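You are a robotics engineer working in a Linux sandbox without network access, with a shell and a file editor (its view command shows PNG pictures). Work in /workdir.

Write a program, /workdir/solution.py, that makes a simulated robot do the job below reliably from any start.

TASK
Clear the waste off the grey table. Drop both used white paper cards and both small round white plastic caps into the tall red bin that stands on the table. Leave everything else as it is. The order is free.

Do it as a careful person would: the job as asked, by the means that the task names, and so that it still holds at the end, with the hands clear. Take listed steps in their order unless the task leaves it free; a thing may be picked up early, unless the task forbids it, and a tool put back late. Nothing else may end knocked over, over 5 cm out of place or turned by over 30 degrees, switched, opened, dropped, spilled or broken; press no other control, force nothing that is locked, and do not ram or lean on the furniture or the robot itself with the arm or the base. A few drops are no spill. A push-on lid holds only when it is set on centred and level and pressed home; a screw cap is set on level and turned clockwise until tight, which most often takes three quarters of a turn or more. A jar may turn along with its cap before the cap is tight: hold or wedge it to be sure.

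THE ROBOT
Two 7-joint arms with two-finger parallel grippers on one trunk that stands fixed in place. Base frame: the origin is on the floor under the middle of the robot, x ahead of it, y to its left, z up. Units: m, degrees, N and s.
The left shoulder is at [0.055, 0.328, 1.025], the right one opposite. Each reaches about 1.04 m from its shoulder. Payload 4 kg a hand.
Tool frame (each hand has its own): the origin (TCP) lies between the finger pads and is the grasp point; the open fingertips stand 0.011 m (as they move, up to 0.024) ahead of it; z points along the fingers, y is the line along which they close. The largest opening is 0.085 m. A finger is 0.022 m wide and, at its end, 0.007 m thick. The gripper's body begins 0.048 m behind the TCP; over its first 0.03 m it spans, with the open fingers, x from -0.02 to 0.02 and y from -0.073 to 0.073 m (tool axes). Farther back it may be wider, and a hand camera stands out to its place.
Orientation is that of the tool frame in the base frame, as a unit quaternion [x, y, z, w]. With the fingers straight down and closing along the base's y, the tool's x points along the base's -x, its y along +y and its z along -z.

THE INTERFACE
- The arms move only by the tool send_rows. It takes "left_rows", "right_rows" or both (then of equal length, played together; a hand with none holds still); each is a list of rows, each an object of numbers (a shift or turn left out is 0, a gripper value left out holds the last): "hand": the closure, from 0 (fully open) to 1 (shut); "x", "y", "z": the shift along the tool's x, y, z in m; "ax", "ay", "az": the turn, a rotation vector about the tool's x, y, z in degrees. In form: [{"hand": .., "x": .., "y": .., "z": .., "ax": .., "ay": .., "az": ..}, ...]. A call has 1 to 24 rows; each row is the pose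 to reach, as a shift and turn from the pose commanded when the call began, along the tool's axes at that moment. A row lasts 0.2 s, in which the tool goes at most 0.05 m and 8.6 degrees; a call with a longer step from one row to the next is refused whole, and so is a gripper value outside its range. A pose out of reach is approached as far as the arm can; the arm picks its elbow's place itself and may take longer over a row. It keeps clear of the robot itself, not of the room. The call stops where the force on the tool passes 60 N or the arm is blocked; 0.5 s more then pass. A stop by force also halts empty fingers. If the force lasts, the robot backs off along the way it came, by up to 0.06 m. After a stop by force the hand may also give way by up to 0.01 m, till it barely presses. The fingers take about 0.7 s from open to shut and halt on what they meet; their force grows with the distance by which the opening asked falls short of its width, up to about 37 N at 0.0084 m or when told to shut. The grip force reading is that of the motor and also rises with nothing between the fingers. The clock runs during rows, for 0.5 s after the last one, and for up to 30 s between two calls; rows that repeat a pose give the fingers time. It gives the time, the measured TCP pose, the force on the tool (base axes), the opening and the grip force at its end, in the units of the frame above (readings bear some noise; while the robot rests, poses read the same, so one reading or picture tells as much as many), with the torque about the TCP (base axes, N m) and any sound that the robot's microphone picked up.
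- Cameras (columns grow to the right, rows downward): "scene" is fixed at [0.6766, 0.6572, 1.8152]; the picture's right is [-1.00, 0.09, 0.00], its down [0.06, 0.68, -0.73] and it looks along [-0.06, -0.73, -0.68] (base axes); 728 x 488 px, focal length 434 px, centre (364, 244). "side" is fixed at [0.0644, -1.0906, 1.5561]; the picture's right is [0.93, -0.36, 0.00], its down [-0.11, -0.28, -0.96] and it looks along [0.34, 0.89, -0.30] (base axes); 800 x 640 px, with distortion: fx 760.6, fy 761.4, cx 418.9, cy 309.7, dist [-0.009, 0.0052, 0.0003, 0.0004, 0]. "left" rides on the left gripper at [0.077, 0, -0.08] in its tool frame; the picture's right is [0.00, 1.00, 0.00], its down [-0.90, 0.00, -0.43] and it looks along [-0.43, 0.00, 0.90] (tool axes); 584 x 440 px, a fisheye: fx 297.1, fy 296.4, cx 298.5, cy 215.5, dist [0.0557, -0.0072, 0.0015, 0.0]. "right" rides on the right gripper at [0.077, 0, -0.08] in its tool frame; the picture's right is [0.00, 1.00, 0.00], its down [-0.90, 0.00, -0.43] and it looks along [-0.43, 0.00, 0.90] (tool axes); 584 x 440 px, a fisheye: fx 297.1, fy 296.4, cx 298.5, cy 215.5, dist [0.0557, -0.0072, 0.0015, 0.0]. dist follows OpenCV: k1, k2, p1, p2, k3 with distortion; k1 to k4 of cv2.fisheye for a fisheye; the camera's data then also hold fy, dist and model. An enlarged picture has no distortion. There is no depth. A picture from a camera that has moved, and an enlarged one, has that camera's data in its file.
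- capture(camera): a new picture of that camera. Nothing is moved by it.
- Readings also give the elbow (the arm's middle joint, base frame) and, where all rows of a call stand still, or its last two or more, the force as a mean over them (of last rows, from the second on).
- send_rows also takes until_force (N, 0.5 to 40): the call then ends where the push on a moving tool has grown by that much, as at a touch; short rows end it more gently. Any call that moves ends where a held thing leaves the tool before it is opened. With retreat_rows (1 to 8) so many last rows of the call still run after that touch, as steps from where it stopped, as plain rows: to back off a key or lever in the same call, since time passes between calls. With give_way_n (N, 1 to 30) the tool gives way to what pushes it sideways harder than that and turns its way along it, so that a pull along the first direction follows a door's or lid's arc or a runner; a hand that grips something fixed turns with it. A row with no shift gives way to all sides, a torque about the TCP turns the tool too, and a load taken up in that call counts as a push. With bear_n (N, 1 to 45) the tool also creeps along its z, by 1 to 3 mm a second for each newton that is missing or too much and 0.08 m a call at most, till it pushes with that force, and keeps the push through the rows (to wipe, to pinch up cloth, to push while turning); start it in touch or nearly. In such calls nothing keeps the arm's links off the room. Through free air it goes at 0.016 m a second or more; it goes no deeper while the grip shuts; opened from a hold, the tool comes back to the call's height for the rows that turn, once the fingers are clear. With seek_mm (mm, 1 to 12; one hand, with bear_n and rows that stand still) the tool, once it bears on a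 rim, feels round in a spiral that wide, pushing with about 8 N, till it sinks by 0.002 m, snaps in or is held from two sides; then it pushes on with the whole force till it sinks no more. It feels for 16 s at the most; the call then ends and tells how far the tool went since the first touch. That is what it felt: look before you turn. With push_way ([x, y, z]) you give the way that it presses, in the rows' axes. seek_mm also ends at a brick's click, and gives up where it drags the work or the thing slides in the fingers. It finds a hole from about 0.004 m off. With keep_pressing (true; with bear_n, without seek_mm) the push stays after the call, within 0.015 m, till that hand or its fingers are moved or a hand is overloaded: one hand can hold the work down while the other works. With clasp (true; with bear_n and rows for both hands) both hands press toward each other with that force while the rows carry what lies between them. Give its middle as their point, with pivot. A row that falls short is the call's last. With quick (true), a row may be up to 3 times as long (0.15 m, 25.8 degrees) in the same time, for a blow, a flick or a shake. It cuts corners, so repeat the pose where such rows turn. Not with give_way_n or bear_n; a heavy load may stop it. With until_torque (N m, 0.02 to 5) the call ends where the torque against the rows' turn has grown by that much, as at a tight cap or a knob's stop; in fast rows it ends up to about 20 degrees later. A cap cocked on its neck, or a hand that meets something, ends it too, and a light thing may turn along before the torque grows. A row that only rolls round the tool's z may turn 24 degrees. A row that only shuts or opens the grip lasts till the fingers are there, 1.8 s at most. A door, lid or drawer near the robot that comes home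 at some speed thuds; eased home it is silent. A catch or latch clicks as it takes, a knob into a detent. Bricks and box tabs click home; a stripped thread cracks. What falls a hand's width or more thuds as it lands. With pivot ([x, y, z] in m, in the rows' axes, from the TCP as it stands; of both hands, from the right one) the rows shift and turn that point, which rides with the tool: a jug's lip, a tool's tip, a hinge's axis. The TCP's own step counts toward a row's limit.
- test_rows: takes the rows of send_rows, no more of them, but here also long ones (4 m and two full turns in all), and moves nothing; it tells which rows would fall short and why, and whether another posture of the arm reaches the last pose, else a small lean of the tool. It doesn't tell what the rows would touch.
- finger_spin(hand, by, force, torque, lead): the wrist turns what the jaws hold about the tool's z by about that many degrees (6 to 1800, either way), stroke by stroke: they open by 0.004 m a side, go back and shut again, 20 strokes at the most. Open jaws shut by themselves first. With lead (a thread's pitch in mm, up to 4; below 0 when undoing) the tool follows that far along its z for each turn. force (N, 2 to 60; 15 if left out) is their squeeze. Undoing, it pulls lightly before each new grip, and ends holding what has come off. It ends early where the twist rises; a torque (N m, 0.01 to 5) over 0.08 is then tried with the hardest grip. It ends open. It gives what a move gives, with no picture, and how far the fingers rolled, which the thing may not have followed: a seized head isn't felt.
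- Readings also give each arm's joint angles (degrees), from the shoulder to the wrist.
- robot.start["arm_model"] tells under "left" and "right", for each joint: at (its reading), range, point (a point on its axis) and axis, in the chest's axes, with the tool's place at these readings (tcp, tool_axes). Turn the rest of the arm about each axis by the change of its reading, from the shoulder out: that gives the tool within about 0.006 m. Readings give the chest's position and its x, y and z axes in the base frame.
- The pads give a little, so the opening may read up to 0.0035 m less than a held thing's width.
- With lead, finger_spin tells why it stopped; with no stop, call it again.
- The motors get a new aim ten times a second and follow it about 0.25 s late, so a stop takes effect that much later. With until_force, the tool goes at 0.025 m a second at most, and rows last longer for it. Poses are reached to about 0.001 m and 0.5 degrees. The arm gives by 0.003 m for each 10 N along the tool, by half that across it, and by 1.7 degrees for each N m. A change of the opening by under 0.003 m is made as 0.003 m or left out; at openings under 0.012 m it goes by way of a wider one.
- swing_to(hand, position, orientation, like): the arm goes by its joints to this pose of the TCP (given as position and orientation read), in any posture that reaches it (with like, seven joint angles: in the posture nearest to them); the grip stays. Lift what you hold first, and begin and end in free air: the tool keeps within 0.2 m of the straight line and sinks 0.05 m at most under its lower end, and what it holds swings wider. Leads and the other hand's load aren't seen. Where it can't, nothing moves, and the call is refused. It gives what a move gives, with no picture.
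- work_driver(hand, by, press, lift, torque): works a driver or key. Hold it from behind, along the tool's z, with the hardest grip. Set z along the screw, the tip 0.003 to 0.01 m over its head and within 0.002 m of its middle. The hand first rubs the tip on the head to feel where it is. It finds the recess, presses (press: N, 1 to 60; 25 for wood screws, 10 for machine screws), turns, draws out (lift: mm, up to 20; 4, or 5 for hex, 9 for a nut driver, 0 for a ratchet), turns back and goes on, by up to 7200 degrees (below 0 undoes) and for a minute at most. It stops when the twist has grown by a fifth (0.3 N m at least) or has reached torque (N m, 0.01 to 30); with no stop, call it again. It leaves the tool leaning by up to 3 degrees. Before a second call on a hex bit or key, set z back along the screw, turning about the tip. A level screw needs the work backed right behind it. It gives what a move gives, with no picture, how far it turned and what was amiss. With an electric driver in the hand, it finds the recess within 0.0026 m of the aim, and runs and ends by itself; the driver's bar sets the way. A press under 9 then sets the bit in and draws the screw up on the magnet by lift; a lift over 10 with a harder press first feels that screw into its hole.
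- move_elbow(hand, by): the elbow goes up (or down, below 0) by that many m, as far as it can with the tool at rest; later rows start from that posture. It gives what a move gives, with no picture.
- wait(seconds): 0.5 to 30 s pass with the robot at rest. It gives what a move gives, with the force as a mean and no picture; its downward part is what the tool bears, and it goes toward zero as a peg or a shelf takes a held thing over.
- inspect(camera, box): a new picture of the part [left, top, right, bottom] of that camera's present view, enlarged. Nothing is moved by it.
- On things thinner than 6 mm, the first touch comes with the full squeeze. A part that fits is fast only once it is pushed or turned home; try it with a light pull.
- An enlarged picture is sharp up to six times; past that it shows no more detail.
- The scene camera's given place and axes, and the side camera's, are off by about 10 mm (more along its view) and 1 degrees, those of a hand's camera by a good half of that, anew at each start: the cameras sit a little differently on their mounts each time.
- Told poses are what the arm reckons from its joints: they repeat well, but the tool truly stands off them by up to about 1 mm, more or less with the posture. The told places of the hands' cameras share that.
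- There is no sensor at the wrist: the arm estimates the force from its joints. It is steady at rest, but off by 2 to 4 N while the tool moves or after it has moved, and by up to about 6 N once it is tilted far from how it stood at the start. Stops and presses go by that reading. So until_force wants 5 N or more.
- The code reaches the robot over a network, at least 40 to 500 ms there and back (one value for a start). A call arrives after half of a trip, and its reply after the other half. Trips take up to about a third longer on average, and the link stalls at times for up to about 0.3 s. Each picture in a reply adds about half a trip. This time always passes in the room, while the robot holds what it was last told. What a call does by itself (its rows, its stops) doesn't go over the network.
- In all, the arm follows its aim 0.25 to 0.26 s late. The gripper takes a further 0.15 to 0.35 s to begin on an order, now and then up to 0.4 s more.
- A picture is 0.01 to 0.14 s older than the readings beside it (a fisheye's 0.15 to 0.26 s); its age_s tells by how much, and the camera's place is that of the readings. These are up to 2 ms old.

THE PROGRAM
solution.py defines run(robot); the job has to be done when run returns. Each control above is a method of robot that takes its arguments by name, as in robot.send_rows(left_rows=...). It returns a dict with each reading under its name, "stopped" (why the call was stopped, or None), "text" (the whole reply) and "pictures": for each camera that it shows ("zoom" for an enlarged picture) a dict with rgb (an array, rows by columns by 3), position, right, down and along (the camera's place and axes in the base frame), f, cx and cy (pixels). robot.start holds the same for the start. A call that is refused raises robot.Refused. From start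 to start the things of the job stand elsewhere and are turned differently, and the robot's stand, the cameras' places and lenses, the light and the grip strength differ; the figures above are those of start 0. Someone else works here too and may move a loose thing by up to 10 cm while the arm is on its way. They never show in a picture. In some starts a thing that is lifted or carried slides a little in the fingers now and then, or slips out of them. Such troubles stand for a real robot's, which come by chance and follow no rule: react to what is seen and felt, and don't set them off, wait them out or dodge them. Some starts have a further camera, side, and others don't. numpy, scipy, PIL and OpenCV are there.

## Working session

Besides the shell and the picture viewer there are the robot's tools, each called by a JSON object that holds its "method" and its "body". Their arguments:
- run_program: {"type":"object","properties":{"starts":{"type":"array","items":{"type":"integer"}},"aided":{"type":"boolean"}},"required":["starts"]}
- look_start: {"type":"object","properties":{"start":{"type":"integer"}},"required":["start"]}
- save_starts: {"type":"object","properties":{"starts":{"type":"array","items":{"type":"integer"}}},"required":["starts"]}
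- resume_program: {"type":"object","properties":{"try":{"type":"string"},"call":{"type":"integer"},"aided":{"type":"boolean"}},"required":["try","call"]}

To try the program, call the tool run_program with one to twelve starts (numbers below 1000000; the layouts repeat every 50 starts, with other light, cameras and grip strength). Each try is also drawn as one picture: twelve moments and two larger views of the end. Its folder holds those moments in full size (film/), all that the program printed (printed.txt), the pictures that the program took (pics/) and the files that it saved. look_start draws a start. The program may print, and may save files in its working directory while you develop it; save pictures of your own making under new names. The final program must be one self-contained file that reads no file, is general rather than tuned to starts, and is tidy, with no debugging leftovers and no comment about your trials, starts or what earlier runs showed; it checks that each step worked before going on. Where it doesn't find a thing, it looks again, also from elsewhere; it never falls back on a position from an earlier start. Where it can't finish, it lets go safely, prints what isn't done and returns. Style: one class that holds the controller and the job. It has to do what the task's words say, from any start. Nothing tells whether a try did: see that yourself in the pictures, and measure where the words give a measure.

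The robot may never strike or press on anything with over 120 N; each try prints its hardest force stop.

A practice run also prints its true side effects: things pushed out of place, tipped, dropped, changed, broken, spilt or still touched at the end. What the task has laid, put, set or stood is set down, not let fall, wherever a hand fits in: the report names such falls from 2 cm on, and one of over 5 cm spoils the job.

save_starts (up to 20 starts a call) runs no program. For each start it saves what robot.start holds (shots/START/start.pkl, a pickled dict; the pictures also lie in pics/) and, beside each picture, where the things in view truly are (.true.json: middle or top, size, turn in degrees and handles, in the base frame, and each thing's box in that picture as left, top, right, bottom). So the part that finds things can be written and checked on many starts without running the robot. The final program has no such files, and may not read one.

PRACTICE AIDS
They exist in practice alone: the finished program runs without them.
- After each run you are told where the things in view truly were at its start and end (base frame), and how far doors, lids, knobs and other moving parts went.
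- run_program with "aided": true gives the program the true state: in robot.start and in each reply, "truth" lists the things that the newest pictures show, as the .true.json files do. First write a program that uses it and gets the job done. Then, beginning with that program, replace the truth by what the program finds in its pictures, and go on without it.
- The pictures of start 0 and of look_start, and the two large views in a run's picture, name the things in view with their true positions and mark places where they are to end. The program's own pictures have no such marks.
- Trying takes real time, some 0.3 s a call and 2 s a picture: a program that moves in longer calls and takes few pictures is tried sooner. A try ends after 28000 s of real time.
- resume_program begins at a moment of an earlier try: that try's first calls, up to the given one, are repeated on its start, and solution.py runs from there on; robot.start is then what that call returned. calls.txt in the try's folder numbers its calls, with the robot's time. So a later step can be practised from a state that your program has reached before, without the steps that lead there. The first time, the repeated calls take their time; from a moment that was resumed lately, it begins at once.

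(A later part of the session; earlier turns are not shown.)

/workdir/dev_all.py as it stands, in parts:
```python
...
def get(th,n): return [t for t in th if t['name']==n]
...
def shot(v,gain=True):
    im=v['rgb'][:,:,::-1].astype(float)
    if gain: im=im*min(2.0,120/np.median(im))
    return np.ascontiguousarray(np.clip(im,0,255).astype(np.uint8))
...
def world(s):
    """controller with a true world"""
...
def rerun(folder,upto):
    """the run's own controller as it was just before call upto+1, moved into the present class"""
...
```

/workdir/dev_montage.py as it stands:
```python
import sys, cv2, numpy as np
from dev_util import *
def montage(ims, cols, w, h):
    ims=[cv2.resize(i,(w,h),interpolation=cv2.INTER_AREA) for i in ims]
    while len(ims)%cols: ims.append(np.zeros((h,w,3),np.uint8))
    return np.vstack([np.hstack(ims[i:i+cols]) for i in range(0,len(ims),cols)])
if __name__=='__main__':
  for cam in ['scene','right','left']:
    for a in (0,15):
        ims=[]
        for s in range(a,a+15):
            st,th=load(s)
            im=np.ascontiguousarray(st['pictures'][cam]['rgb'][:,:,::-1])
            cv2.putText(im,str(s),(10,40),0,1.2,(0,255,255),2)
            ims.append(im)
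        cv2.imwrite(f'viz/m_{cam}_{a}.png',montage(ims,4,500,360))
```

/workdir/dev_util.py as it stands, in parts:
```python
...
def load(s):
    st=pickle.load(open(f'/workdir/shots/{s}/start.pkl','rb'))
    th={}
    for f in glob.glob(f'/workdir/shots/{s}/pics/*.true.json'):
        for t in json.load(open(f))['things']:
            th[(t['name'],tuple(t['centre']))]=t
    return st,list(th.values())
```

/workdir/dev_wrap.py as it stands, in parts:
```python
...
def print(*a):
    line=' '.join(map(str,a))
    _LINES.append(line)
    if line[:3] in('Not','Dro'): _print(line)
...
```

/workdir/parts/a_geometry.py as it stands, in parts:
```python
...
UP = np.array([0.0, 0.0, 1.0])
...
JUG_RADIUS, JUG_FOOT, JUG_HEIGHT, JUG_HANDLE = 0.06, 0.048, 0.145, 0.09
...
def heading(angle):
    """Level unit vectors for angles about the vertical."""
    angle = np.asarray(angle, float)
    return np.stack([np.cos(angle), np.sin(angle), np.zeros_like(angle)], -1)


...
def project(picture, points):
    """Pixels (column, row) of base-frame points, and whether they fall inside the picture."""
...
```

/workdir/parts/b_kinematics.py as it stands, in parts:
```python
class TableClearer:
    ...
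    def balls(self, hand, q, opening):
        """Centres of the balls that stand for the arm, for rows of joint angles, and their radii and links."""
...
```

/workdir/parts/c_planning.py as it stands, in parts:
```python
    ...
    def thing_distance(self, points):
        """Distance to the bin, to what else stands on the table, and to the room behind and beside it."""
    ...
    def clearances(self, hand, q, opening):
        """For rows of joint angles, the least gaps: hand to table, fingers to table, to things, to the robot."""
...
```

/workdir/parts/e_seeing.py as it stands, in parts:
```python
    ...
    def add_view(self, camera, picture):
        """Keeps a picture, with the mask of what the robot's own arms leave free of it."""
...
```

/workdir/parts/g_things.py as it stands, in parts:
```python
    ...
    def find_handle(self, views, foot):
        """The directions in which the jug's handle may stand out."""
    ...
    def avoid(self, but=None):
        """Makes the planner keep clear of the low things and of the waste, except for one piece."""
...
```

```bash
cd /workdir; grep -n "survey\|feel_table\|things=" runs/023_start61/trace.txt | cut -c1-330; awk '/\[13[89] /,/\[156 /' runs/023_start61/trace.txt | cut -c1-200; echo; grep -n "survey\|feel_table\|things=" runs/023_start62/trace.txt | cut -c1-330; grep -v "capture\| wait" runs/023_start62/trace.txt | awk '/\[7[0-9] /,/\[125 /' | cut -c1-180
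```

```text
29:survey call=39 t=90 cpu=11.7  -> None z=0.8409 yaw=-44.92 u0=0.5003 bin=[ 0.561 -0.65 ] 46.2 tall=[[0.364, -0.793], [0.142, -0.758]] mount=[-0.0006  0.0028  0.0005  0.0114 -0.0068 -0.    ]
30:     things=[('card', [0.296, -0.68], 2.0), ('card', [0.305, -0.443], 2.0), ('cap', [0.194, -0.625], 2.0), ('cap', [0.454, -0.82], 1.8)]
35:feel_table call=43 t=102 cpu=1.9  -> None z=0.8390 yaw=-44.95 u0=0.5007 bin=[ 0.561 -0.65 ] 46.3 tall=[[0.365, -0.793], [0.142, -0.757]] mount=[-0.0007  0.0028  0.0023  0.0116 -0.0072 -0.0001]
36:     things=[('card', [0.296, -0.681], 2.0), ('card', [0.305, -0.443], 2.0), ('cap', [0.194, -0.625], 2.0), ('cap', [0.455, -0.82], 1.8)]
  [138 send_rows] t=265 p=[0.531, -0.629, 1.372] F=[-1.6, 0.0, 1.6] op=0.0000  
bin_load call=138 t=265 cpu=2.6  -> True 
  [140 send_rows] t=268 p=[0.531, -0.629, 1.372] F=[-1.6, 0.2, 1.5] op=0.0000  
  [141 swing_to] t=270 p=[0.36, -0.826, 1.313] F=[1.4, -1.2, 0.7] op=0.0000  
  [142 swing_to] t=273 p=[0.269, -0.773, 0.958] F=[-1.0, -1.5, -0.1] op=0.0000  
  [143 swing_to] t=275 p=[0.297, -0.665, 0.918] F=[-0.2, -1.0, -0.5] op=0.0000  
  [144 wait] t=276 p=[0.297, -0.666, 0.918] F=[-0.2, -0.8, -0.4] op=0.0000  
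seen_again call=145 t=276 cpu=0.3 [[0.297, -0.68]] -> False 
drag_card call=145 t=276 cpu=1.7 [[0.297, -0.68]] -> False 
take_card call=145 t=276 cpu=1.7 [[0.297, -0.68]] -> False 
  [146 send_rows] t=278 p=[0.297, -0.666, 0.918] F=[-0.2, -0.8, -0.3] op=0.0000  
  [147 swing_to] t=283 p=[0.2, -0.68, 1.113] F=[-1.5, -0.5, -1.9] op=0.0000  
  [148 wait] t=284 p=[0.2, -0.68, 1.112] F=[-1.5, -0.3, -1.7] op=0.0000  
search call=149 t=284 cpu=3.1  -> None [('card', [0.297, -0.68], 1.4)]
  [151 send_rows] t=290 p=[0.2, -0.68, 1.112] F=[-1.5, -0.3, -1.7] op=0.0000  
  [152 swing_to] t=294 p=[0.297, -0.666, 0.918] F=[-0.8, -0.6, -0.9] op=0.0000  
  [153 wait] t=295 p=[0.297, -0.666, 0.918] F=[-0.6, -1.0, -0.9] op=0.0000  
seen_again call=154 t=295 cpu=0.3 [[0.297, -0.68]] -> False 
drag_card call=154 t=295 cpu=1.4 [[0.297, -0.68]] -> False 
take_card call=154 t=295 cpu=1.4 [[0.297, -0.68]] -> False 
  [155 send_rows] t=296 p=[0.297, -0.666, 0.918] F=[-0.7, -0.9, -1.1] op=0.0000  
  [156 swing_to] t=301 p=[0.17, -0.69, 1.1] F=[-0.1, -0.6, -0.9] op=0.0000  

30:survey call=40 t=75 cpu=11.8  -> None z=0.8414 yaw=-44.84 u0=0.5025 bin=[ 0.501 -0.659] 45.3 tall=[[0.332, -0.829], [0.11, -0.794]] mount=[-0.0017  0.003  -0.0014  0.0015  0.0062  0.0028]
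31:     things=[('card', [0.272, -0.54], 2.0), ('card', [0.379, -0.451], 2.0), ('cap', [0.27, -0.769], 2.0), ('cap', [0.252, -0.891], 2.0), ('card', [0.978, -0.427], 0.1)]
36:feel_table call=44 t=88 cpu=3.1  -> None z=0.8390 yaw=-44.86 u0=0.5029 bin=[ 0.501 -0.659] 45.3 tall=[[0.333, -0.829], [0.11, -0.793]] mount=[-0.0022  0.0038  0.0011  0.0025  0.0057  0.0034]
37:     things=[('card', [0.273, -0.54], 2.0), ('card', [0.38, -0.451], 2.0), ('cap', [0.27, -0.768], 2.0), ('cap', [0.252, -0.891], 2.0), ('card', [0.978, -0.427], 0.1)]
  [70 send_rows] t=132 p=[0.488, -0.656, 1.269] F=[-2.2, -0.4, -0.1] op=0.0600 thud 
  [72 send_rows] t=135 p=[0.489, -0.656, 1.269] F=[-2.3, -0.5, 0.0] op=0.0000  
  [73 send_rows] t=136 p=[0.488, -0.656, 1.329] F=[-2.4, -0.3, -0.3] op=0.0000  
bin_load call=73 t=136 cpu=2.1  -> True 
  [75 send_rows] t=139 p=[0.488, -0.656, 1.33] F=[-2.3, -0.2, -0.4] op=0.0664  
  [76 swing_to] t=141 p=[0.386, -0.85, 1.323] F=[-0.8, 0.5, 1.0] op=0.0664  
  [77 swing_to] t=146 p=[0.254, -0.902, 0.957] F=[-0.3, -1.4, -0.3] op=0.0664  
seen_again call=79 t=147 cpu=0.4 [[0.252, -0.89]] -> True 
  [80 send_rows] t=149 p=[0.254, -0.896, 0.912] F=[-0.9, -1.0, 0.7] op=0.0664  
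seen_again call=82 t=150 cpu=0.3 [[0.252, -0.89]] -> True 
  [83 send_rows] t=153 p=[0.252, -0.892, 0.872] F=[-0.8, -2.3, 0.4] op=0.0664  
  [84 send_rows] t=155 p=[0.253, -0.892, 0.872] F=[-0.9, -2.2, 0.4] op=0.0000  
  [85 send_rows] t=157 p=[0.253, -0.892, 0.872] F=[-0.9, -2.3, 0.3] op=0.0664  
  [86 send_rows] t=158 p=[0.254, -0.901, 0.958] F=[-1.0, -1.7, 1.3] op=0.0664  
take_cap call=86 t=158 cpu=1.5 [[0.252, -0.89]] -> False 
  [87 send_rows] t=160 p=[0.254, -0.901, 0.958] F=[-1.0, -1.8, 1.3] op=0.0000  
  [88 swing_to] t=164 p=[0.283, -0.861, 1.127] F=[-0.1, -2.3, -0.1] op=0.0000  
search call=90 t=165 cpu=2.6  -> None [('card', [0.273, -0.54], 2.0), ('card', [0.38, -0.451], 2.0), ('card', [0.978, -0.427], 0.1), ('cap', [0.239, -0.835], 0.9)]
  [92 send_rows] t=173 p=[0.283, -0.861, 1.126] F=[-0.1, -2.4, -0.6] op=0.0000  
  [93 swing_to] t=176 p=[0.244, -0.853, 0.962] F=[-0.4, -2.6, 1.5] op=0.0000  
seen_again call=95 t=177 cpu=0.5 [[0.24, -0.834]] -> True 
  [96 send_rows] t=179 p=[0.243, -0.85, 0.922] F=[-0.7, -2.3, 0.7] op=0.0000  
seen_again call=98 t=180 cpu=0.5 [[0.24, -0.834]] -> True 
  [99 send_rows] t=183 p=[0.243, -0.85, 0.883] F=[-0.4, -2.0, 2.0] op=0.0000  
  [100 send_rows] t=188 p=[0.219, -0.711, 0.874] F=[-0.7, -2.3, -1.3] op=0.0000  
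  [101 send_rows] t=189 p=[0.219, -0.712, 0.934] F=[-0.8, -2.4, -1.6] op=0.0000  
seen_again call=103 t=190 cpu=0.5 [[0.22, -0.712]] -> True 
  [104 send_rows] t=195 p=[0.219, -0.712, 0.934] F=[-0.8, -2.4, -1.6] op=0.0660  
  [105 swing_to] t=196 p=[0.188, -0.594, 0.938] F=[-1.0, -1.9, 0.5] op=0.0660  
  [106 swing_to] t=200 p=[0.157, -0.558, 0.946] F=[-1.0, -3.0, -0.2] op=0.0660  
  [107 swing_to] t=204 p=[0.129, -0.521, 0.962] F=[-1.5, -3.4, -0.5] op=0.0660  
  [108 swing_to] t=208 p=[0.155, -0.614, 0.935] F=[-0.9, -1.0, -1.0] op=0.0660  
  [109 swing_to] t=213 p=[0.218, -0.699, 0.953] F=[-1.0, -0.2, -1.2] op=0.0660  
seen_again call=111 t=214 cpu=0.4 [[0.22, -0.714]] -> True 
  [112 send_rows] t=216 p=[0.219, -0.706, 0.909] F=[-0.5, -2.1, -0.2] op=0.0660  
seen_again call=114 t=217 cpu=0.3 [[0.22, -0.714]] -> True 
  [115 send_rows] t=220 p=[0.22, -0.71, 0.869] F=[-0.1, -1.3, 1.6] op=0.0660  
  [116 send_rows] t=221 p=[0.22, -0.71, 0.869] F=[-0.1, -1.2, 1.6] op=0.0376  
  [117 send_rows] t=223 p=[0.219, -0.7, 0.954] F=[-0.5, -2.1, -2.6] op=0.0376  
take_cap call=117 t=223 cpu=8.5 [[0.22, -0.714]] -> True 
  [118 swing_to] t=226 p=[0.185, -0.66, 1.029] F=[-0.6, -0.8, -1.3] op=0.0376  
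  [120 swing_to] t=228 p=[0.148, -0.618, 1.158] F=[0.2, -1.4, -2.0] op=0.0376  
  [122 swing_to] t=230 p=[0.161, -0.608, 1.273] F=[-0.4, -0.1, -0.7] op=0.0376  
  [124 swing_to] t=231 p=[0.254, -0.619, 1.342] F=[-1.1, -0.6, -1.6] op=0.0376  
  [126 swing_to] t=234 p=[0.498, -0.647, 1.344] F=[-0.5, 0.0, 0.9] op=0.0376  
  [128 send_rows] t=235 p=[0.497, -0.648, 1.34] F=[-0.8, 0.3, 1.3] op=0.0376  
  [130 send_rows] t=236 p=[0.497, -0.648, 1.339] F=[-0.8, 0.1, 1.4] op=0.0608 thud 
  [132 send_rows] t=240 p=[0.497, -0.648, 1.339] F=[-0.9, 0.1, 1.4] op=0.0000  
  [133 send_rows] t=241 p=[0.497, -0.648, 1.4] F=[0.1, -0.6, -0.5] op=0.0000  
bin_load call=133 t=241 cpu=2.0  -> True 
  [135 send_rows] t=248 p=[0.497, -0.648, 1.4] F=[0.0, -0.6, -0.5] op=0.0000  
  [136 swing_to] t=250 p=[0.329, -0.682, 1.468] F=[-0.3, -0.3, -0.2] op=0.0000  
  [137 swing_to] t=252 p=[0.148, -0.733, 1.256] F=[-0.6, -1.6, -0.6] op=0.0000  
  [138 swing_to] t=255 p=[0.04, -0.601, 1.061] F=[-3.0, -2.1, -0.1] op=0.0000  
  [139 swing_to] t=257 p=[0.28, -0.549, 0.916] F=[-2.0, -2.1, 0.5] op=0.0000  
seen_again call=141 t=258 cpu=0.3 [[0.271, -0.543]] -> True 
  [142 send_rows] t=260 p=[0.28, -0.548, 0.916] F=[-0.8, -2.3, 0.1] op=0.0752  
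  [143 send_rows] t=262 p=[0.277, -0.553, 0.864] F=[-0.7, -1.3, -0.6] op=0.0752  
  [144 send_rows] t=264 p=[0.278, -0.553, 0.857] F=[-1.5, -0.4, 1.5] op=0.0752  stopped in row 6 (right hand): the force on the tool changed by as much as was asked; the 
  [147 send_rows] t=268 p=[0.208, -0.562, 0.857] F=[2.2, -1.7, 8.3] op=0.0748  
  [148 send_rows] t=269 p=[0.206, -0.561, 0.888] F=[0.3, -2.1, -1.6] op=0.0736  stopped in row 3 (right hand): the held thing left the tool; the commanded pose is now the
  [149 send_rows] t=270 p=[0.208, -0.562, 0.917] F=[-1.5, -2.8, -0.7] op=0.0736  
  [150 send_rows] t=272 p=[0.208, -0.561, 0.917] F=[-1.7, -2.6, -0.7] op=0.0000  
seen_again call=152 t=273 cpu=0.3 [[0.203, -0.551]] -> True 
drag_card call=152 t=273 cpu=6.9 [[0.203, -0.551]] -> True 
  [153 send_rows] t=275 p=[0.208, -0.561, 0.917] F=[-1.7, -2.5, -0.8] op=0.0348  
  [154 swing_to] t=280 p=[0.147, -0.477, 0.931] F=[-1.9, -3.5, -1.1] op=0.0348  
  [155 swing_to] t=284 p=[0.125, -0.481, 0.901] F=[-2.0, -2.9, -0.1] op=0.0348  
  [156 swing_to] t=288 p=[0.106, -0.509, 0.902] F=[-3.9, 0.9, -0.6] op=0.0348  
  [157 send_rows] t=289 p=[0.105, -0.509, 0.841] F=[-3.2, 0.0, 0.2] op=0.0348  
  [158 send_rows] t=292 p=[0.154, -0.519, 0.842] F=[-3.9, -0.8, -0.4] op=0.0348  
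  [159 send_rows] t=294 p=[0.154, -0.52, 0.842] F=[-3.1, -0.6, -0.1] op=0.0024  
  [160 send_rows] t=295 p=[0.154, -0.519, 0.912] F=[-3.5, -0.8, -0.7] op=0.0024  
take_card call=160 t=295 cpu=7.1 [[0.203, -0.551]] -> True 
  [161 swing_to] t=298 p=[0.161, -0.578, 0.976] F=[-2.3, -0.5, -0.7] op=0.0024  
  [163 swing_to] t=300 p=[0.186, -0.665, 1.101] F=[-3.3, 1.3, -1.4] op=0.0024  
  [165 swing_to] t=303 p=[0.22, -0.746, 1.242] F=[-2.6, 0.5, 0.0] op=0.0024  
  [167 swing_to] t=306 p=[0.292, -0.762, 1.393] F=[-3.2, -0.6, 0.5] op=0.0024  
  [169 swing_to] t=310 p=[0.452, -0.641, 1.433] F=[-3.5, -1.5, -0.4] op=0.0024  
  [171 send_rows] t=314 p=[0.452, -0.641, 1.348] F=[-3.9, -0.6, 0.5] op=0.0024  
  [173 send_rows] t=316 p=[0.451, -0.641, 1.348] F=[-3.6, -0.6, 0.4] op=0.0608 thud 
  [175 send_rows] t=319 p=[0.451, -0.641, 1.348] F=[-3.6, -0.5, 0.4] op=0.0000  
  [176 send_rows] t=321 p=[0.452, -0.641, 1.408] F=[-3.6, -1.2, -0.7] op=0.0000  
bin_load call=176 t=321 cpu=2.5  -> True 
  [178 send_rows] t=325 p=[0.452, -0.641, 1.408] F=[-3.7, -1.3, -0.6] op=0.0000  
  [179 swing_to] t=327 p=[0.513, -0.356, 1.263] F=[-2.4, -2.9, -0.3] op=0.0000  
  [180 swing_to] t=329 p=[0.45, -0.225, 1.113] F=[-0.8, -2.0, 0.7] op=0.0000  
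  [181 swing_to] t=331 p=[0.38, -0.451, 0.916] F=[0.6, -1.6, -0.4] op=0.0000  
seen_again call=183 t=332 cpu=0.2 [[0.378, -0.454]] -> True 
  [184 send_rows] t=334 p=[0.38, -0.451, 0.916] F=[0.7, -1.5, -0.5] op=0.0756  
  [185 send_rows] t=335 p=[0.378, -0.454, 0.864] F=[-0.8, -2.3, 1.6] op=0.0756  
  [186 send_rows] t=337 p=[0.378, -0.454, 0.856] F=[-0.4, -3.6, 2.6] op=0.0756  stopped in row 7 (right hand): the force on the tool changed by as much as was asked; the 
  [189 send_rows] t=342 p=[0.357, -0.386, 0.856] F=[0.7, -4.8, 10.3] op=0.0752  
  [190 send_rows] t=344 p=[0.356, -0.384, 0.912] F=[-1.0, -1.2, -1.3] op=0.0736  
  [191 send_rows] t=346 p=[0.356, -0.384, 0.912] F=[-1.1, -1.3, -1.3] op=0.0000  
seen_again call=193 t=347 cpu=0.3 [[0.367, -0.405]] -> True 
drag_card call=193 t=347 cpu=3.6 [[0.367, -0.405]] -> True 
  [194 send_rows] t=351 p=[0.356, -0.384, 0.912] F=[-1.2, -1.2, -1.3] op=0.0000  
  [195 swing_to] t=352 p=[0.376, -0.413, 0.916] F=[-2.0, -1.2, -0.3] op=0.0000  
seen_again call=197 t=353 cpu=0.3 [[0.367, -0.404]] -> True 
  [198 send_rows] t=355 p=[0.376, -0.413, 0.916] F=[-1.9, -1.1, -0.1] op=0.0748  
  [199 send_rows] t=357 p=[0.376, -0.413, 0.864] F=[-1.2, -1.9, 0.9] op=0.0748  
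  [200 send_rows] t=359 p=[0.376, -0.413, 0.856] F=[-1.5, -1.1, 1.7] op=0.0752  stopped in row 7 (right hand): the force on the tool changed by as much as was asked; the 
  [203 send_rows] t=362 p=[0.361, -0.399, 0.856] F=[-0.4, -4.1, 6.8] op=0.0760  
  [204 send_rows] t=363 p=[0.36, -0.397, 0.912] F=[0.0, -2.5, -1.7] op=0.0748  
  [205 send_rows] t=365 p=[0.36, -0.397, 0.912] F=[0.0, -2.5, -1.7] op=0.0000  
seen_again call=207 t=366 cpu=0.2 [[0.355, -0.393]] -> True 
drag_card call=207 t=366 cpu=3.6 [[0.355, -0.393]] -> True 
  [208 send_rows] t=368 p=[0.36, -0.397, 0.912] F=[0.0, -2.6, -1.7] op=0.0348  
  [209 swing_to] t=371 p=[0.311, -0.357, 0.958] F=[1.0, -1.0, -2.1] op=0.0348  
  [210 swing_to] t=373 p=[0.313, -0.292, 0.901] F=[0.0, 0.2, 0.2] op=0.0348  
  [211 send_rows] t=375 p=[0.313, -0.292, 0.841] F=[-0.3, 0.6, -0.6] op=0.0348  
  [212 send_rows] t=378 p=[0.329, -0.34, 0.842] F=[-0.2, 3.6, -0.6] op=0.0348  
  [213 send_rows] t=379 p=[0.329, -0.34, 0.842] F=[-0.2, 3.6, -0.6] op=0.0024  
  [214 send_rows] t=381 p=[0.328, -0.34, 0.912] F=[1.0, 1.6, -1.1] op=0.0024  
take_card call=214 t=381 cpu=7.6 [[0.355, -0.393]] -> True 
  [215 swing_to] t=384 p=[0.374, -0.325, 0.956] F=[-1.0, 0.2, -1.4] op=0.0024  
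  [217 swing_to] t=386 p=[0.434, -0.317, 1.077] F=[-1.5, 1.5, -2.3] op=0.0024  
  [219 swing_to] t=389 p=[0.484, -0.336, 1.229] F=[-0.4, 1.0, -1.8] op=0.0024  
  [221 swing_to] t=392 p=[0.511, -0.397, 1.375] F=[-1.1, 2.2, -1.4] op=0.0024  
  [223 swing_to] t=396 p=[0.486, -0.635, 1.431] F=[-0.1, 2.1, -1.5] op=0.0024  
  [225 send_rows] t=402 p=[0.486, -0.634, 1.312] F=[-0.9, 0.1, 0.3] op=0.0024  
  [227 send_rows] t=404 p=[0.486, -0.634, 1.312] F=[-1.7, 0.1, 0.2] op=0.0600 thud 
  [229 send_rows] t=407 p=[0.486, -0.634, 1.312] F=[-1.7, 0.0, 0.2] op=0.0000  
  [230 send_rows] t=408 p=[0.486, -0.635, 1.372] F=[-1.7, 0.3, -0.7] op=0.0000  
bin_load call=230 t=408 cpu=2.8  -> True 
  [231 send_rows] t=409 p=[0.486, -0.635, 1.371] F=[-1.7, 0.3, -0.6] op=0.0000  
  [232 swing_to] t=413 p=[0.167, -0.628, 1.362] F=[1.1, -1.6, -1.2] op=0.0000  
  [233 swing_to] t=416 p=[0.245, -0.503, 1.209] F=[-1.0, -1.9, -0.1] op=0.0000  
  [236 swing_to] t=421 p=[0.288, -0.412, 1.169] F=[-0.9, -3.6, 0.2] op=0.0000  
  [237 swing_to] t=424 p=[0.363, -0.413, 1.174] F=[-1.9, -1.5, 0.0] op=0.0000  
  [238 swing_to] t=428 p=[0.453, -0.391, 1.173] F=[-1.3, -1.9, 0.6] op=0.0000  
  [241 swing_to] t=434 p=[0.203, -0.586, 1.204] F=[-1.2, -2.9, 0.3] op=0.0000  
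  [242 swing_to] t=438 p=[0.186, -0.798, 1.156] F=[-1.8, -0.4, -0.1] op=0.0000  
search call=244 t=439 cpu=7.3  -> None [('card', [0.978, -0.427], 0.0)]
  [245 swing_to] t=446 p=[0.15, -0.65, 1.15] F=[-0.3, -2.0, -0.1] op=0.0000  
rest call=245 t=446 cpu=0.0  -> True 
Dropped into the bin: 2 cards and 2 caps.
```

View /workdir/runs/023_start62/film.png

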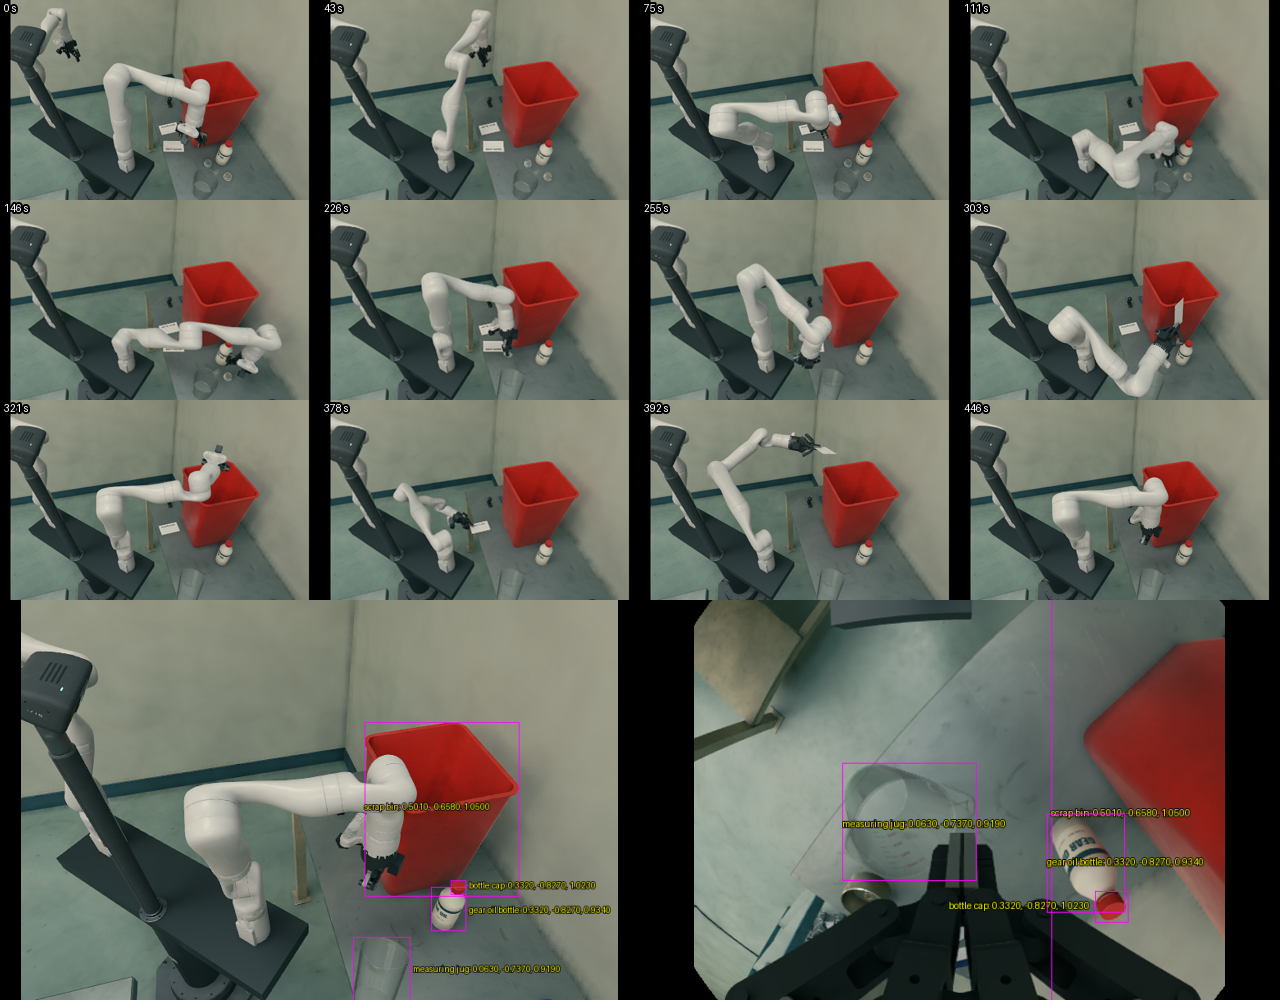

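```bash
cd /workdir && cat dev_v.py | head -30; python3 dev_v.py runs/023_start62 79 82 90 95 98 103 111 114
```

```text
# montage of the captures at the given call numbers (or all)
from dev_all import *
import sys
st,calls=pickle.load(open(sys.argv[1]+'/calls.pkl','rb'))
ims=[]; want=[int(i) for i in sys.argv[2:]]
for k,(n,kw,r) in enumerate(calls):
    if n=='capture' and not isinstance(r,str) and (not want or k+1 in want):
        im=shot(r['pictures'][kw['camera']]); cv2.putText(im,'%d'%(k+1),(5,25),0,0.8,(0,255,255),2); ims.append(im)
n=len(ims); cols=3 if n<=9 else (4 if n<=16 else 6); w=min(500,1600//cols)
cv2.imwrite('viz/a.png',montage(ims,cols,w,w*440//584))
```

View /workdir/viz/a.png

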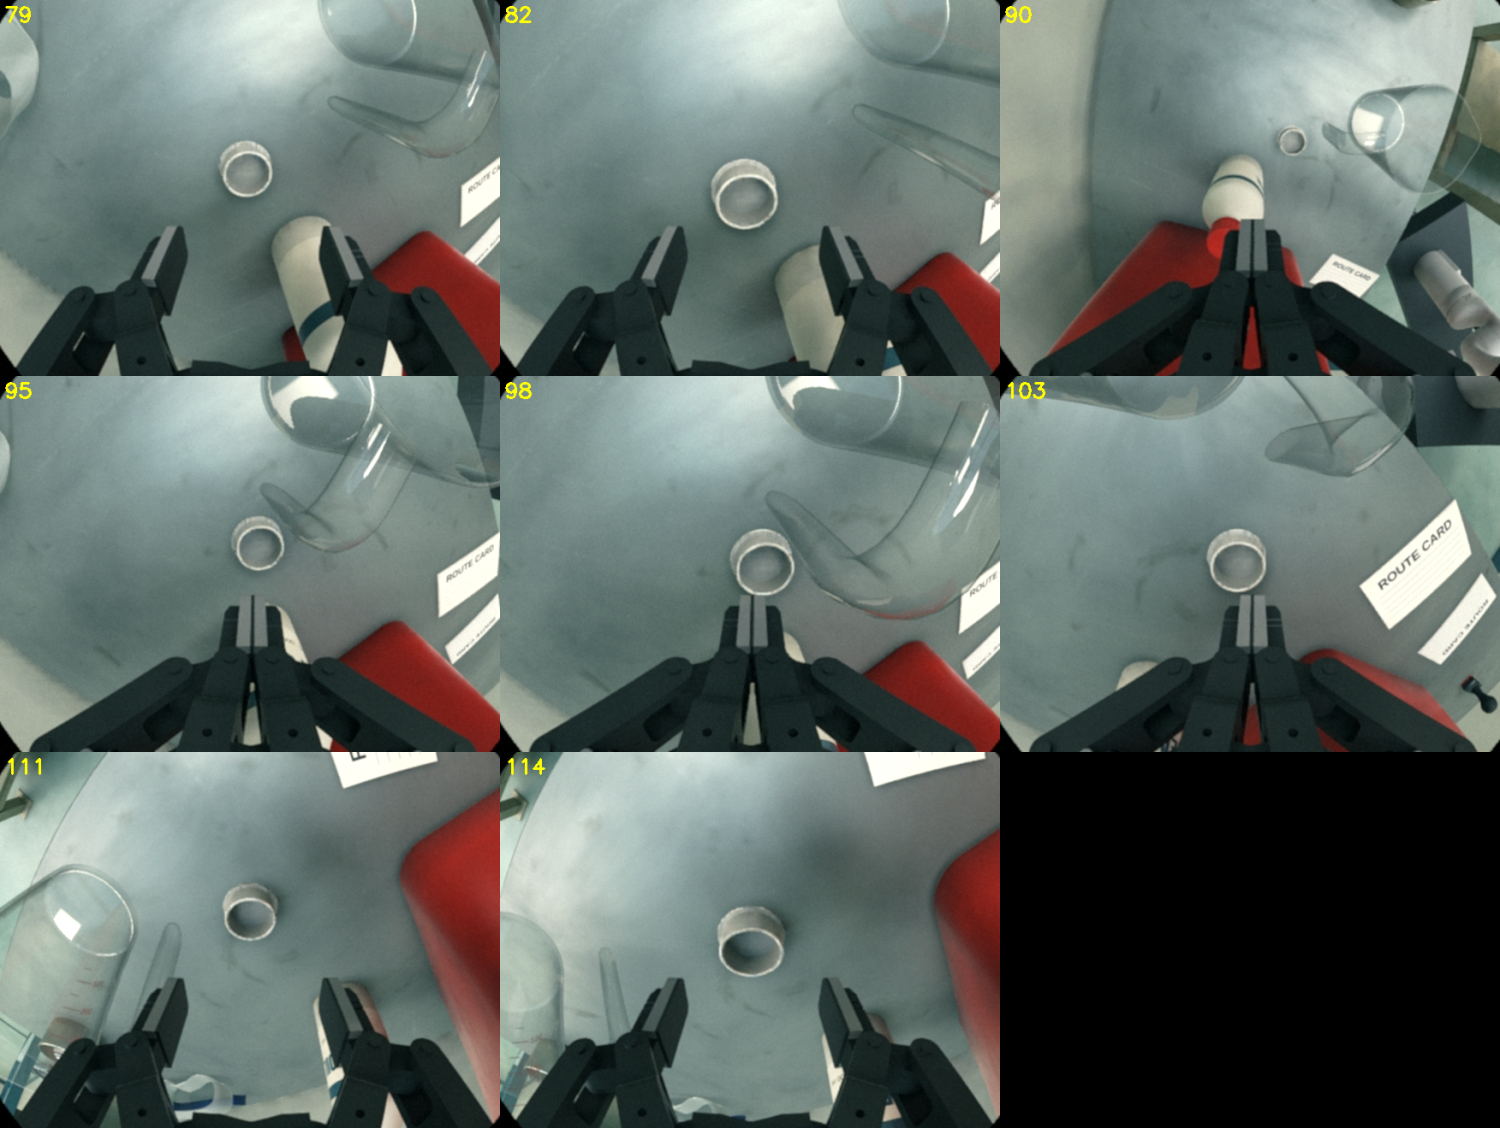

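```bash
cd /workdir && cat dev_all.py; cat dev_mem.py
```

```text
from dev_montage import *
import types,time,glob
np.set_printoptions(precision=4,suppress=True,linewidth=170)
exec(''.join(open(f).read() for f in sorted(glob.glob('/workdir/parts/*.py'))))
def begin(s,cams=None):
    st,th=load(s);T=TableClearer(types.SimpleNamespace(start=st))
    for c,p in st['pictures'].items():
        if cams is None or c in cams: T.add_view(c,p)
    return T,th
def get(th,n): return [t for t in th if t['name']==n]
def true_table(th):
    b=get(th,'bottle cap')
    if not b: return np.radians(-45),0.5,-0.80
    yaw=np.radians(b[0]['yaw']+90);bc=np.array(b[0]['centre'])@turn_about(2,yaw)
    return yaw,bc[0]-0.32,bc[1]-0.50
def replay(folder,upto=None):
    """controller with all views of a recorded run"""
    st,calls=pickle.load(open(folder+'/calls.pkl','rb'))
    T=TableClearer(types.SimpleNamespace(start=st))
    th={}
    for t in st.get('truth',[]): th[(t['name'],tuple(t['centre']))]=t
    T.first_look()
    for n,kw,r in calls[:upto]:
        if isinstance(r,str): continue
        T.reading.update(r)
        if n=='capture':
            T.add_view(kw['camera'],r['pictures'][kw['camera']])
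            for t in r.get('truth',[]): th[(t['name'],tuple(t['centre']))]=t
    return T,list(th.values())
def shot(v,gain=True):
    im=v['rgb'][:,:,::-1].astype(float)
    if gain: im=im*min(2.0,120/np.median(im))
    return np.ascontiguousarray(np.clip(im,0,255).astype(np.uint8))
def cached(folder):
    """replayed controller with refitted room, kept on disk"""
    import os
    f=folder+'/T.pkl'
    if not os.path.exists(f):
        T,th=replay(folder); T.update_room(); T.update_room()
        d=dict(T.__dict__); d['robot']=types.SimpleNamespace(start=T.robot.start); pickle.dump((d,th),open(f,'wb'))
    d,th=pickle.load(open(f,'rb')); T=TableClearer(d['robot']); T.__dict__.update(d)
    return T,th
def world(s):
    """controller with a true world"""
    st,th=load(s);T=TableClearer(types.SimpleNamespace(start=st)); yaw,e,r=true_table(th); A=turn_about(2,yaw)
    T.table={'axes':A,'origin':A@np.array([e,0,0.84]),'ends':np.array([r,r+1.2])}
    bn=get(th,'scrap bin')[0];T.bin={'foot':np.array(bn['centre'][:2]+[0.84]),'yaw':np.radians(bn['yaw'])}
    bottle=T.from_table([0.32,r+0.5,0]); way=heading(yaw+np.radians(20)); jug=T.from_table([0.15,r+0.37,0])-0.012*way
    T.tall_things=[(bottle,*BOTTLE_SHAPE),(jug,*JUG_SHAPE)]
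    ways=heading(yaw+np.radians([10,15,20,25,30]))
    pts=[jug+o*ways+z*UP for o,z in [(JUG_HANDLE+0.003,z) for z in np.arange(0.035,0.13,0.015)]+[(0.075,0.127),(-0.07,0.142)]]
    for t in get(th,'rubber stamp')+get(th,'ink pad'):
        x,y,z=product(*[np.linspace(-.5,.5,7)*k for k in t['size']]); pts.append(np.array(t['centre'])+np.column_stack([x,y,z])@turn_about(2,np.radians(t['yaw'])).T)
    T.fixed_points=np.vstack(pts); T.surveyed=True
    T.things=[{'kind':k,'axis':UP,'at':np.array(t['centre'][:2]+[0.84+(k=='card')*.0015]),'yaw':np.radians(t['yaw']),'belief':2} for t in th for k in('cap','card') if t['name'] in('blanking '+k,'route '+k)]
    T.avoid()
    T.reading['left_joint angles']=REST; T.add_view("right",st["pictures"]["right"]); T.add_view("left",st["pictures"]["left"])
    return T,th
REST=[-135.3,-16.7,-45.2,95.5,-11.8,96.1,-90.1]
class Stop(Exception): pass
class Tape:
    """plays a recorded run's replies back, whatever is asked"""
    class Refused(Exception): pass
    def __init__(s,folder,upto):
        s.start,s.calls=pickle.load(open(folder+'/calls.pkl','rb')); s.i=0; s.upto=upto
    def __getattr__(s,name):
        def f(**kw):
            if s.i>=min(s.upto,len(s.calls)): raise Stop()
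            n,k,r=s.calls[s.i]; s.i+=1
            if n!=name: raise Stop('diverged at %d: %s vs %s'%(s.i,n,name))
            if isinstance(r,str): raise Tape.Refused(r)
            return r
        return f
def rerun(folder,upto):
    """the run's own controller as it was just before call upto+1, moved into the present class"""
    ns={}; src=open(folder+'/solution.py').read().split('# ---- development wrapper')[0]; exec(src,ns)
    O=ns['TableClearer'](Tape(folder,upto))
    try: O.do_job()
    except Stop as e:
        if e.args: print(e)
    T=TableClearer(types.SimpleNamespace(start=O.robot.start)); T.__dict__.update({k:v for k,v in O.__dict__.items() if k!='robot'})
    return T
def plot(T,extra=()):
    """top view of the obstacle map"""
    im=np.full((700,1400,3),255,np.uint8); px=lambda p:[(int(700-1000*(q[1]-np.mean(T.table['ends']))),int(650-1000*q[0])) for q in T.on_table(np.reshape(p,(-1,3)))]
    a,b=px(T.from_table([[0,T.table['ends'][0],0],[0.6,T.table['ends'][1],0]])); cv2.rectangle(im,a,b,(0,0,0))
    for p,z in zip(px(T.fixed_points),T.fixed_points[:,2]): cv2.circle(im,p,2,(int(np.clip(255-3000*(z-0.84),0,255)),0,int(np.clip(3000*(z-0.84),0,255))),-1)
    for c,h,r in T.tall_things: cv2.circle(im,px(c)[0],int(1000*max(r)),(0,150,0),2)
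    for h in (0.15,0.122): cv2.polylines(im,[np.array(px(T.bin['foot']+np.array([[h,h,0],[h,-h,0],[-h,-h,0],[-h,h,0]])@turn_about(2,T.bin['yaw']).T))],True,(0,0,255),2)
    for t in T.things:
        if t['kind']=='cap': cv2.circle(im,px(t['at'])[0],22,(200,100,0),2)
        else: cv2.polylines(im,[np.array(px(t['at']+np.array([[1,1,0],[1,-1,0],[-1,-1,0],[-1,1,0]])*[*CARD_HALF,0]@turn_about(2,t['yaw']).T))],True,(200,100,0),2)
    cv2.imwrite('viz/a.png',cv2.resize(im,None,fx=0.75,fy=0.75,interpolation=cv2.INTER_AREA))
def surveyed(folder):
    d=pickle.load(open(folder+'/S.pkl','rb')); T=TableClearer(d['robot']); T.__dict__.update(d); return T
from dev_all import *
import sys,tracemalloc,resource,collections
folder=sys.argv[1]
tape=Tape(folder,10**6); print('tape MB',resource.getrusage(0).ru_maxrss//1024)
tracemalloc.start(); peaks=collections.defaultdict(float)
for n in 'rank sight viewpoints route carry_route bin_moved find_waste map_obstacles fit_bin fit_table calibrate add_view card_room'.split():
    def w(f,n=n):
        def g(*a,**k):
            c=tracemalloc.get_traced_memory()[0]; tracemalloc.reset_peak(); r=f(*a,**k); peaks[n]=max(peaks[n],(tracemalloc.get_traced_memory()[1]-c)/1e6); return r
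        return g
    setattr(TableClearer,n,w(getattr(TableClearer,n)))
T=TableClearer(tape)
try: T.do_job()
except Stop as e: print('stop',e)
print({k:round(v) for k,v in peaks.items()},'held',tracemalloc.get_traced_memory()[0]//10**6,'views',len(T.views),'rss',resource.getrusage(0).ru_maxrss//1024)
```

```bash
cd /workdir && cat > dev_j.py <<'E'
from dev_all import *
f='runs/023_start62'
T=rerun(f,92)
print('tall',[(c.round(3)) for c,_,_ in T.tall_things])
views=[v for v in T.views if v['tool'] is not None]
jug=T.tall_things[1][0]
w=T.find_handle(views,jug); print('handle',np.degrees(np.arctan2(w[:,1],w[:,0])).round())
st,calls=pickle.load(open(f+'/calls.pkl','rb'))
W,th=world(12)
print('true',W.tall_things[1][0], get(th,'measuring jug'))
T.things=[];T.avoid();W.things=[];W.avoid()
qs=[np.radians(calls[k-1][2]['right_joint angles']) for k in (93,96,99,100,101)]
for a,b in zip(qs,qs[1:]):
    q=np.linspace(a,b,9)
    print((T.clearances('right',q,0.0)[:,2]*1000).round(),(W.clearances('right',q,0.0)[:,2]*1000).round())
q=np.linspace(qs[2],qs[3],9); c,r,l=T.balls('right',q,0.0)
d=T.thing_distance(c)-r; d[:,l<2]=1
for i in range(9):
    j=d[i].argmin(); print(i,j-20,(c[i,j]-jug).round(3),r[j],d[i,j].round(4))
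# draw the model into the pictures
ims=[]
for k in (79,90,95,98):
    T.reading.update(calls[k-2][2]); v=T.add_view('right',calls[k-1][2]['pictures']['right']); im=cv2.resize(shot(v),None,fx=1.5,fy=1.5)
    P=np.vstack([T.fixed_points[np.linalg.norm((T.fixed_points-jug)[:,:2],axis=1)<0.13]]+[jug+rr*heading(np.arange(60)*np.pi/30)+z*UP for rr,z in((JUG_FOOT,0),(JUG_RADIUS,JUG_HEIGHT))])
    px,ok=project(v,P)
    for p in px[ok]: cv2.circle(im,tuple((p*1.5).astype(int).tolist()),2,(0,0,255),-1)
    ims.append(im)
cv2.imwrite('viz/a.png',montage(ims,2,760,573))
E
python3 dev_j.py
```

```text
tall [array([ 0.333, -0.829,  0.839]), array([ 0.11 , -0.793,  0.839])]
handle [-35. -30. -25. -20. -15.]
true [ 0.109  -0.7936  0.84  ] [{'name': 'measuring jug', 'centre': [0.12, -0.799, 0.912], 'size': [0.173, 0.12, 0.145], 'yaw': -25.0, 'tilt': 0, 'foot_top_z': [0.84, 0.985], 'handles': [[0.193, -0.833, 0.92]]}]
[30. 28. 25. 23. 20. 19. 18. 17. 17.] [31. 28. 25. 22. 20. 19. 18. 17. 17.]
[17. 17. 17. 14. 12. 11. 10.  9.  7.] [17. 17. 16. 14. 12. 11. 10.  8.  6.]
[  7.  -6. -17. -21. -21. -21. -21. -10.   9.] [  6.  -7. -16. -21. -21. -21. -21.  -9.  10.]
[ 9.  8.  7.  7.  9. 13. 18. 24. 29.] [10.  9.  8.  8. 10. 13. 18. 24. 30.]
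0 8 [ 0.053 -0.073  0.138] 0.021 0.0072
1 8 [ 0.052 -0.057  0.138] 0.021 -0.006
2 8 [ 0.05  -0.039  0.138] 0.021 -0.0172
3 8 [ 0.047 -0.02   0.137] 0.021 -0.021
4 8 [ 0.044 -0.001  0.136] 0.021 -0.021
5 8 [0.041 0.019 0.135] 0.021 -0.021
6 8 [0.037 0.04  0.133] 0.021 -0.021
7 8 [0.033 0.062 0.131] 0.021 -0.0096
8 8 [0.028 0.085 0.129] 0.021 0.0093
```

View /workdir/viz/a.png

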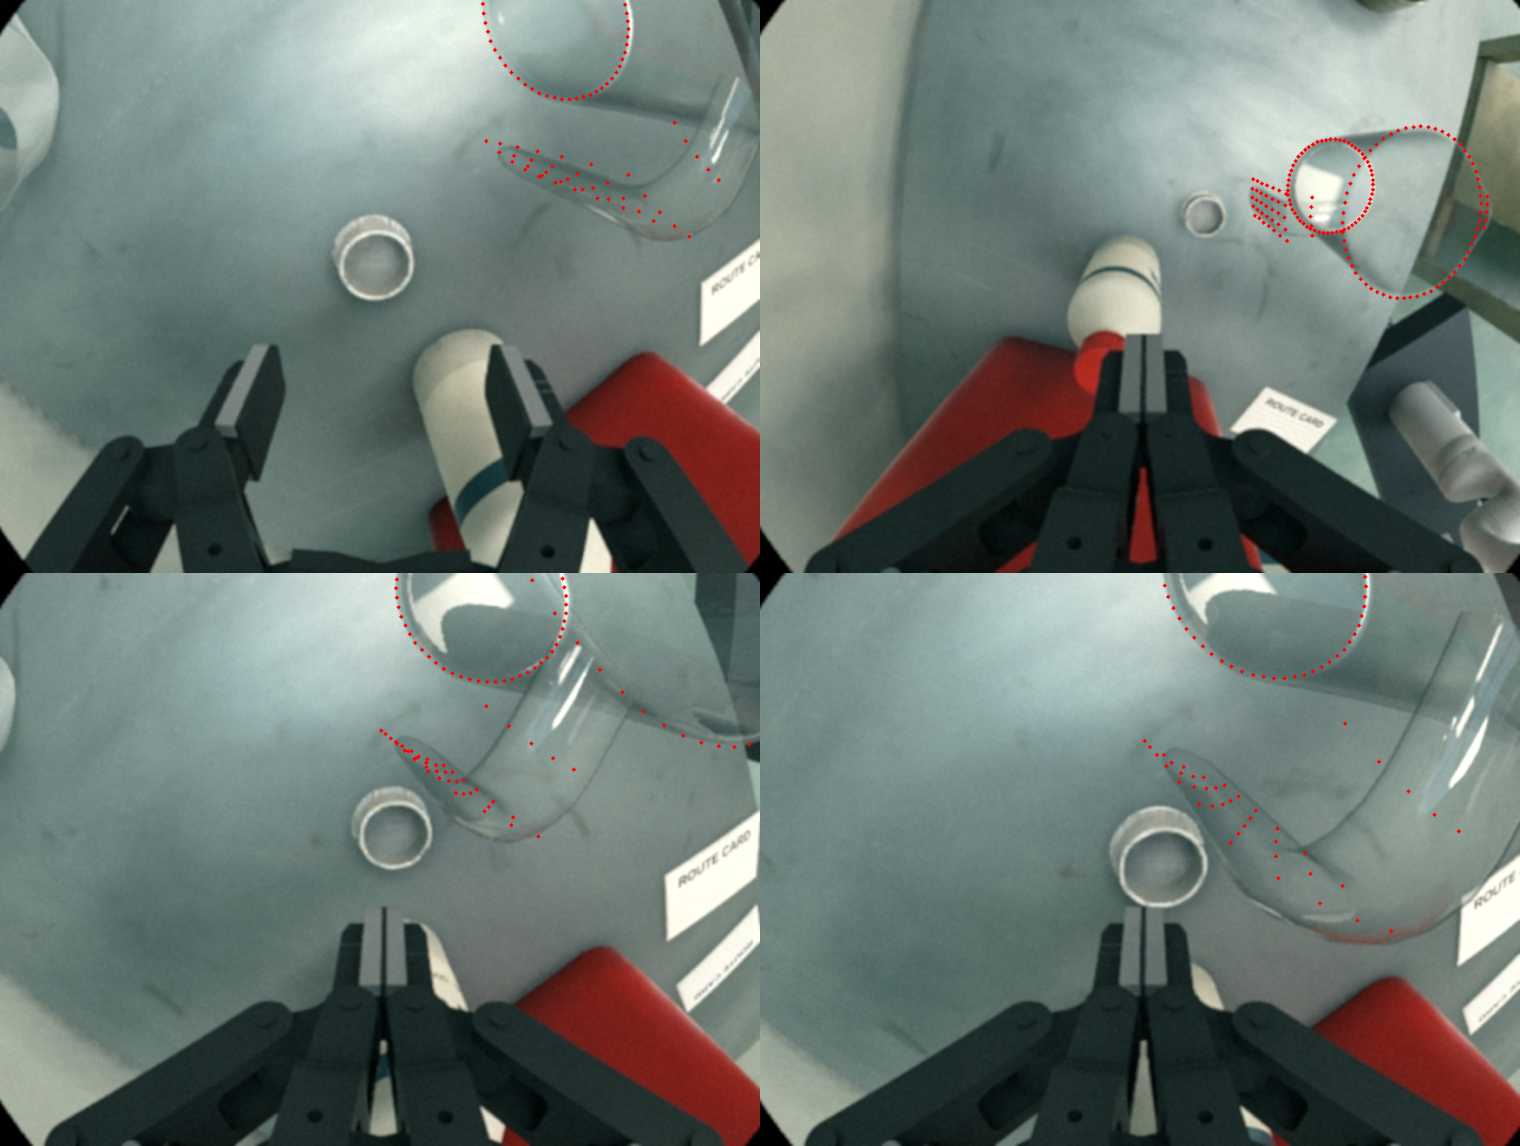

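```bash
cd /workdir; python3 dev_v.py runs/023_start61 145 149 154 163 172 181
```

```text
(no output)
```

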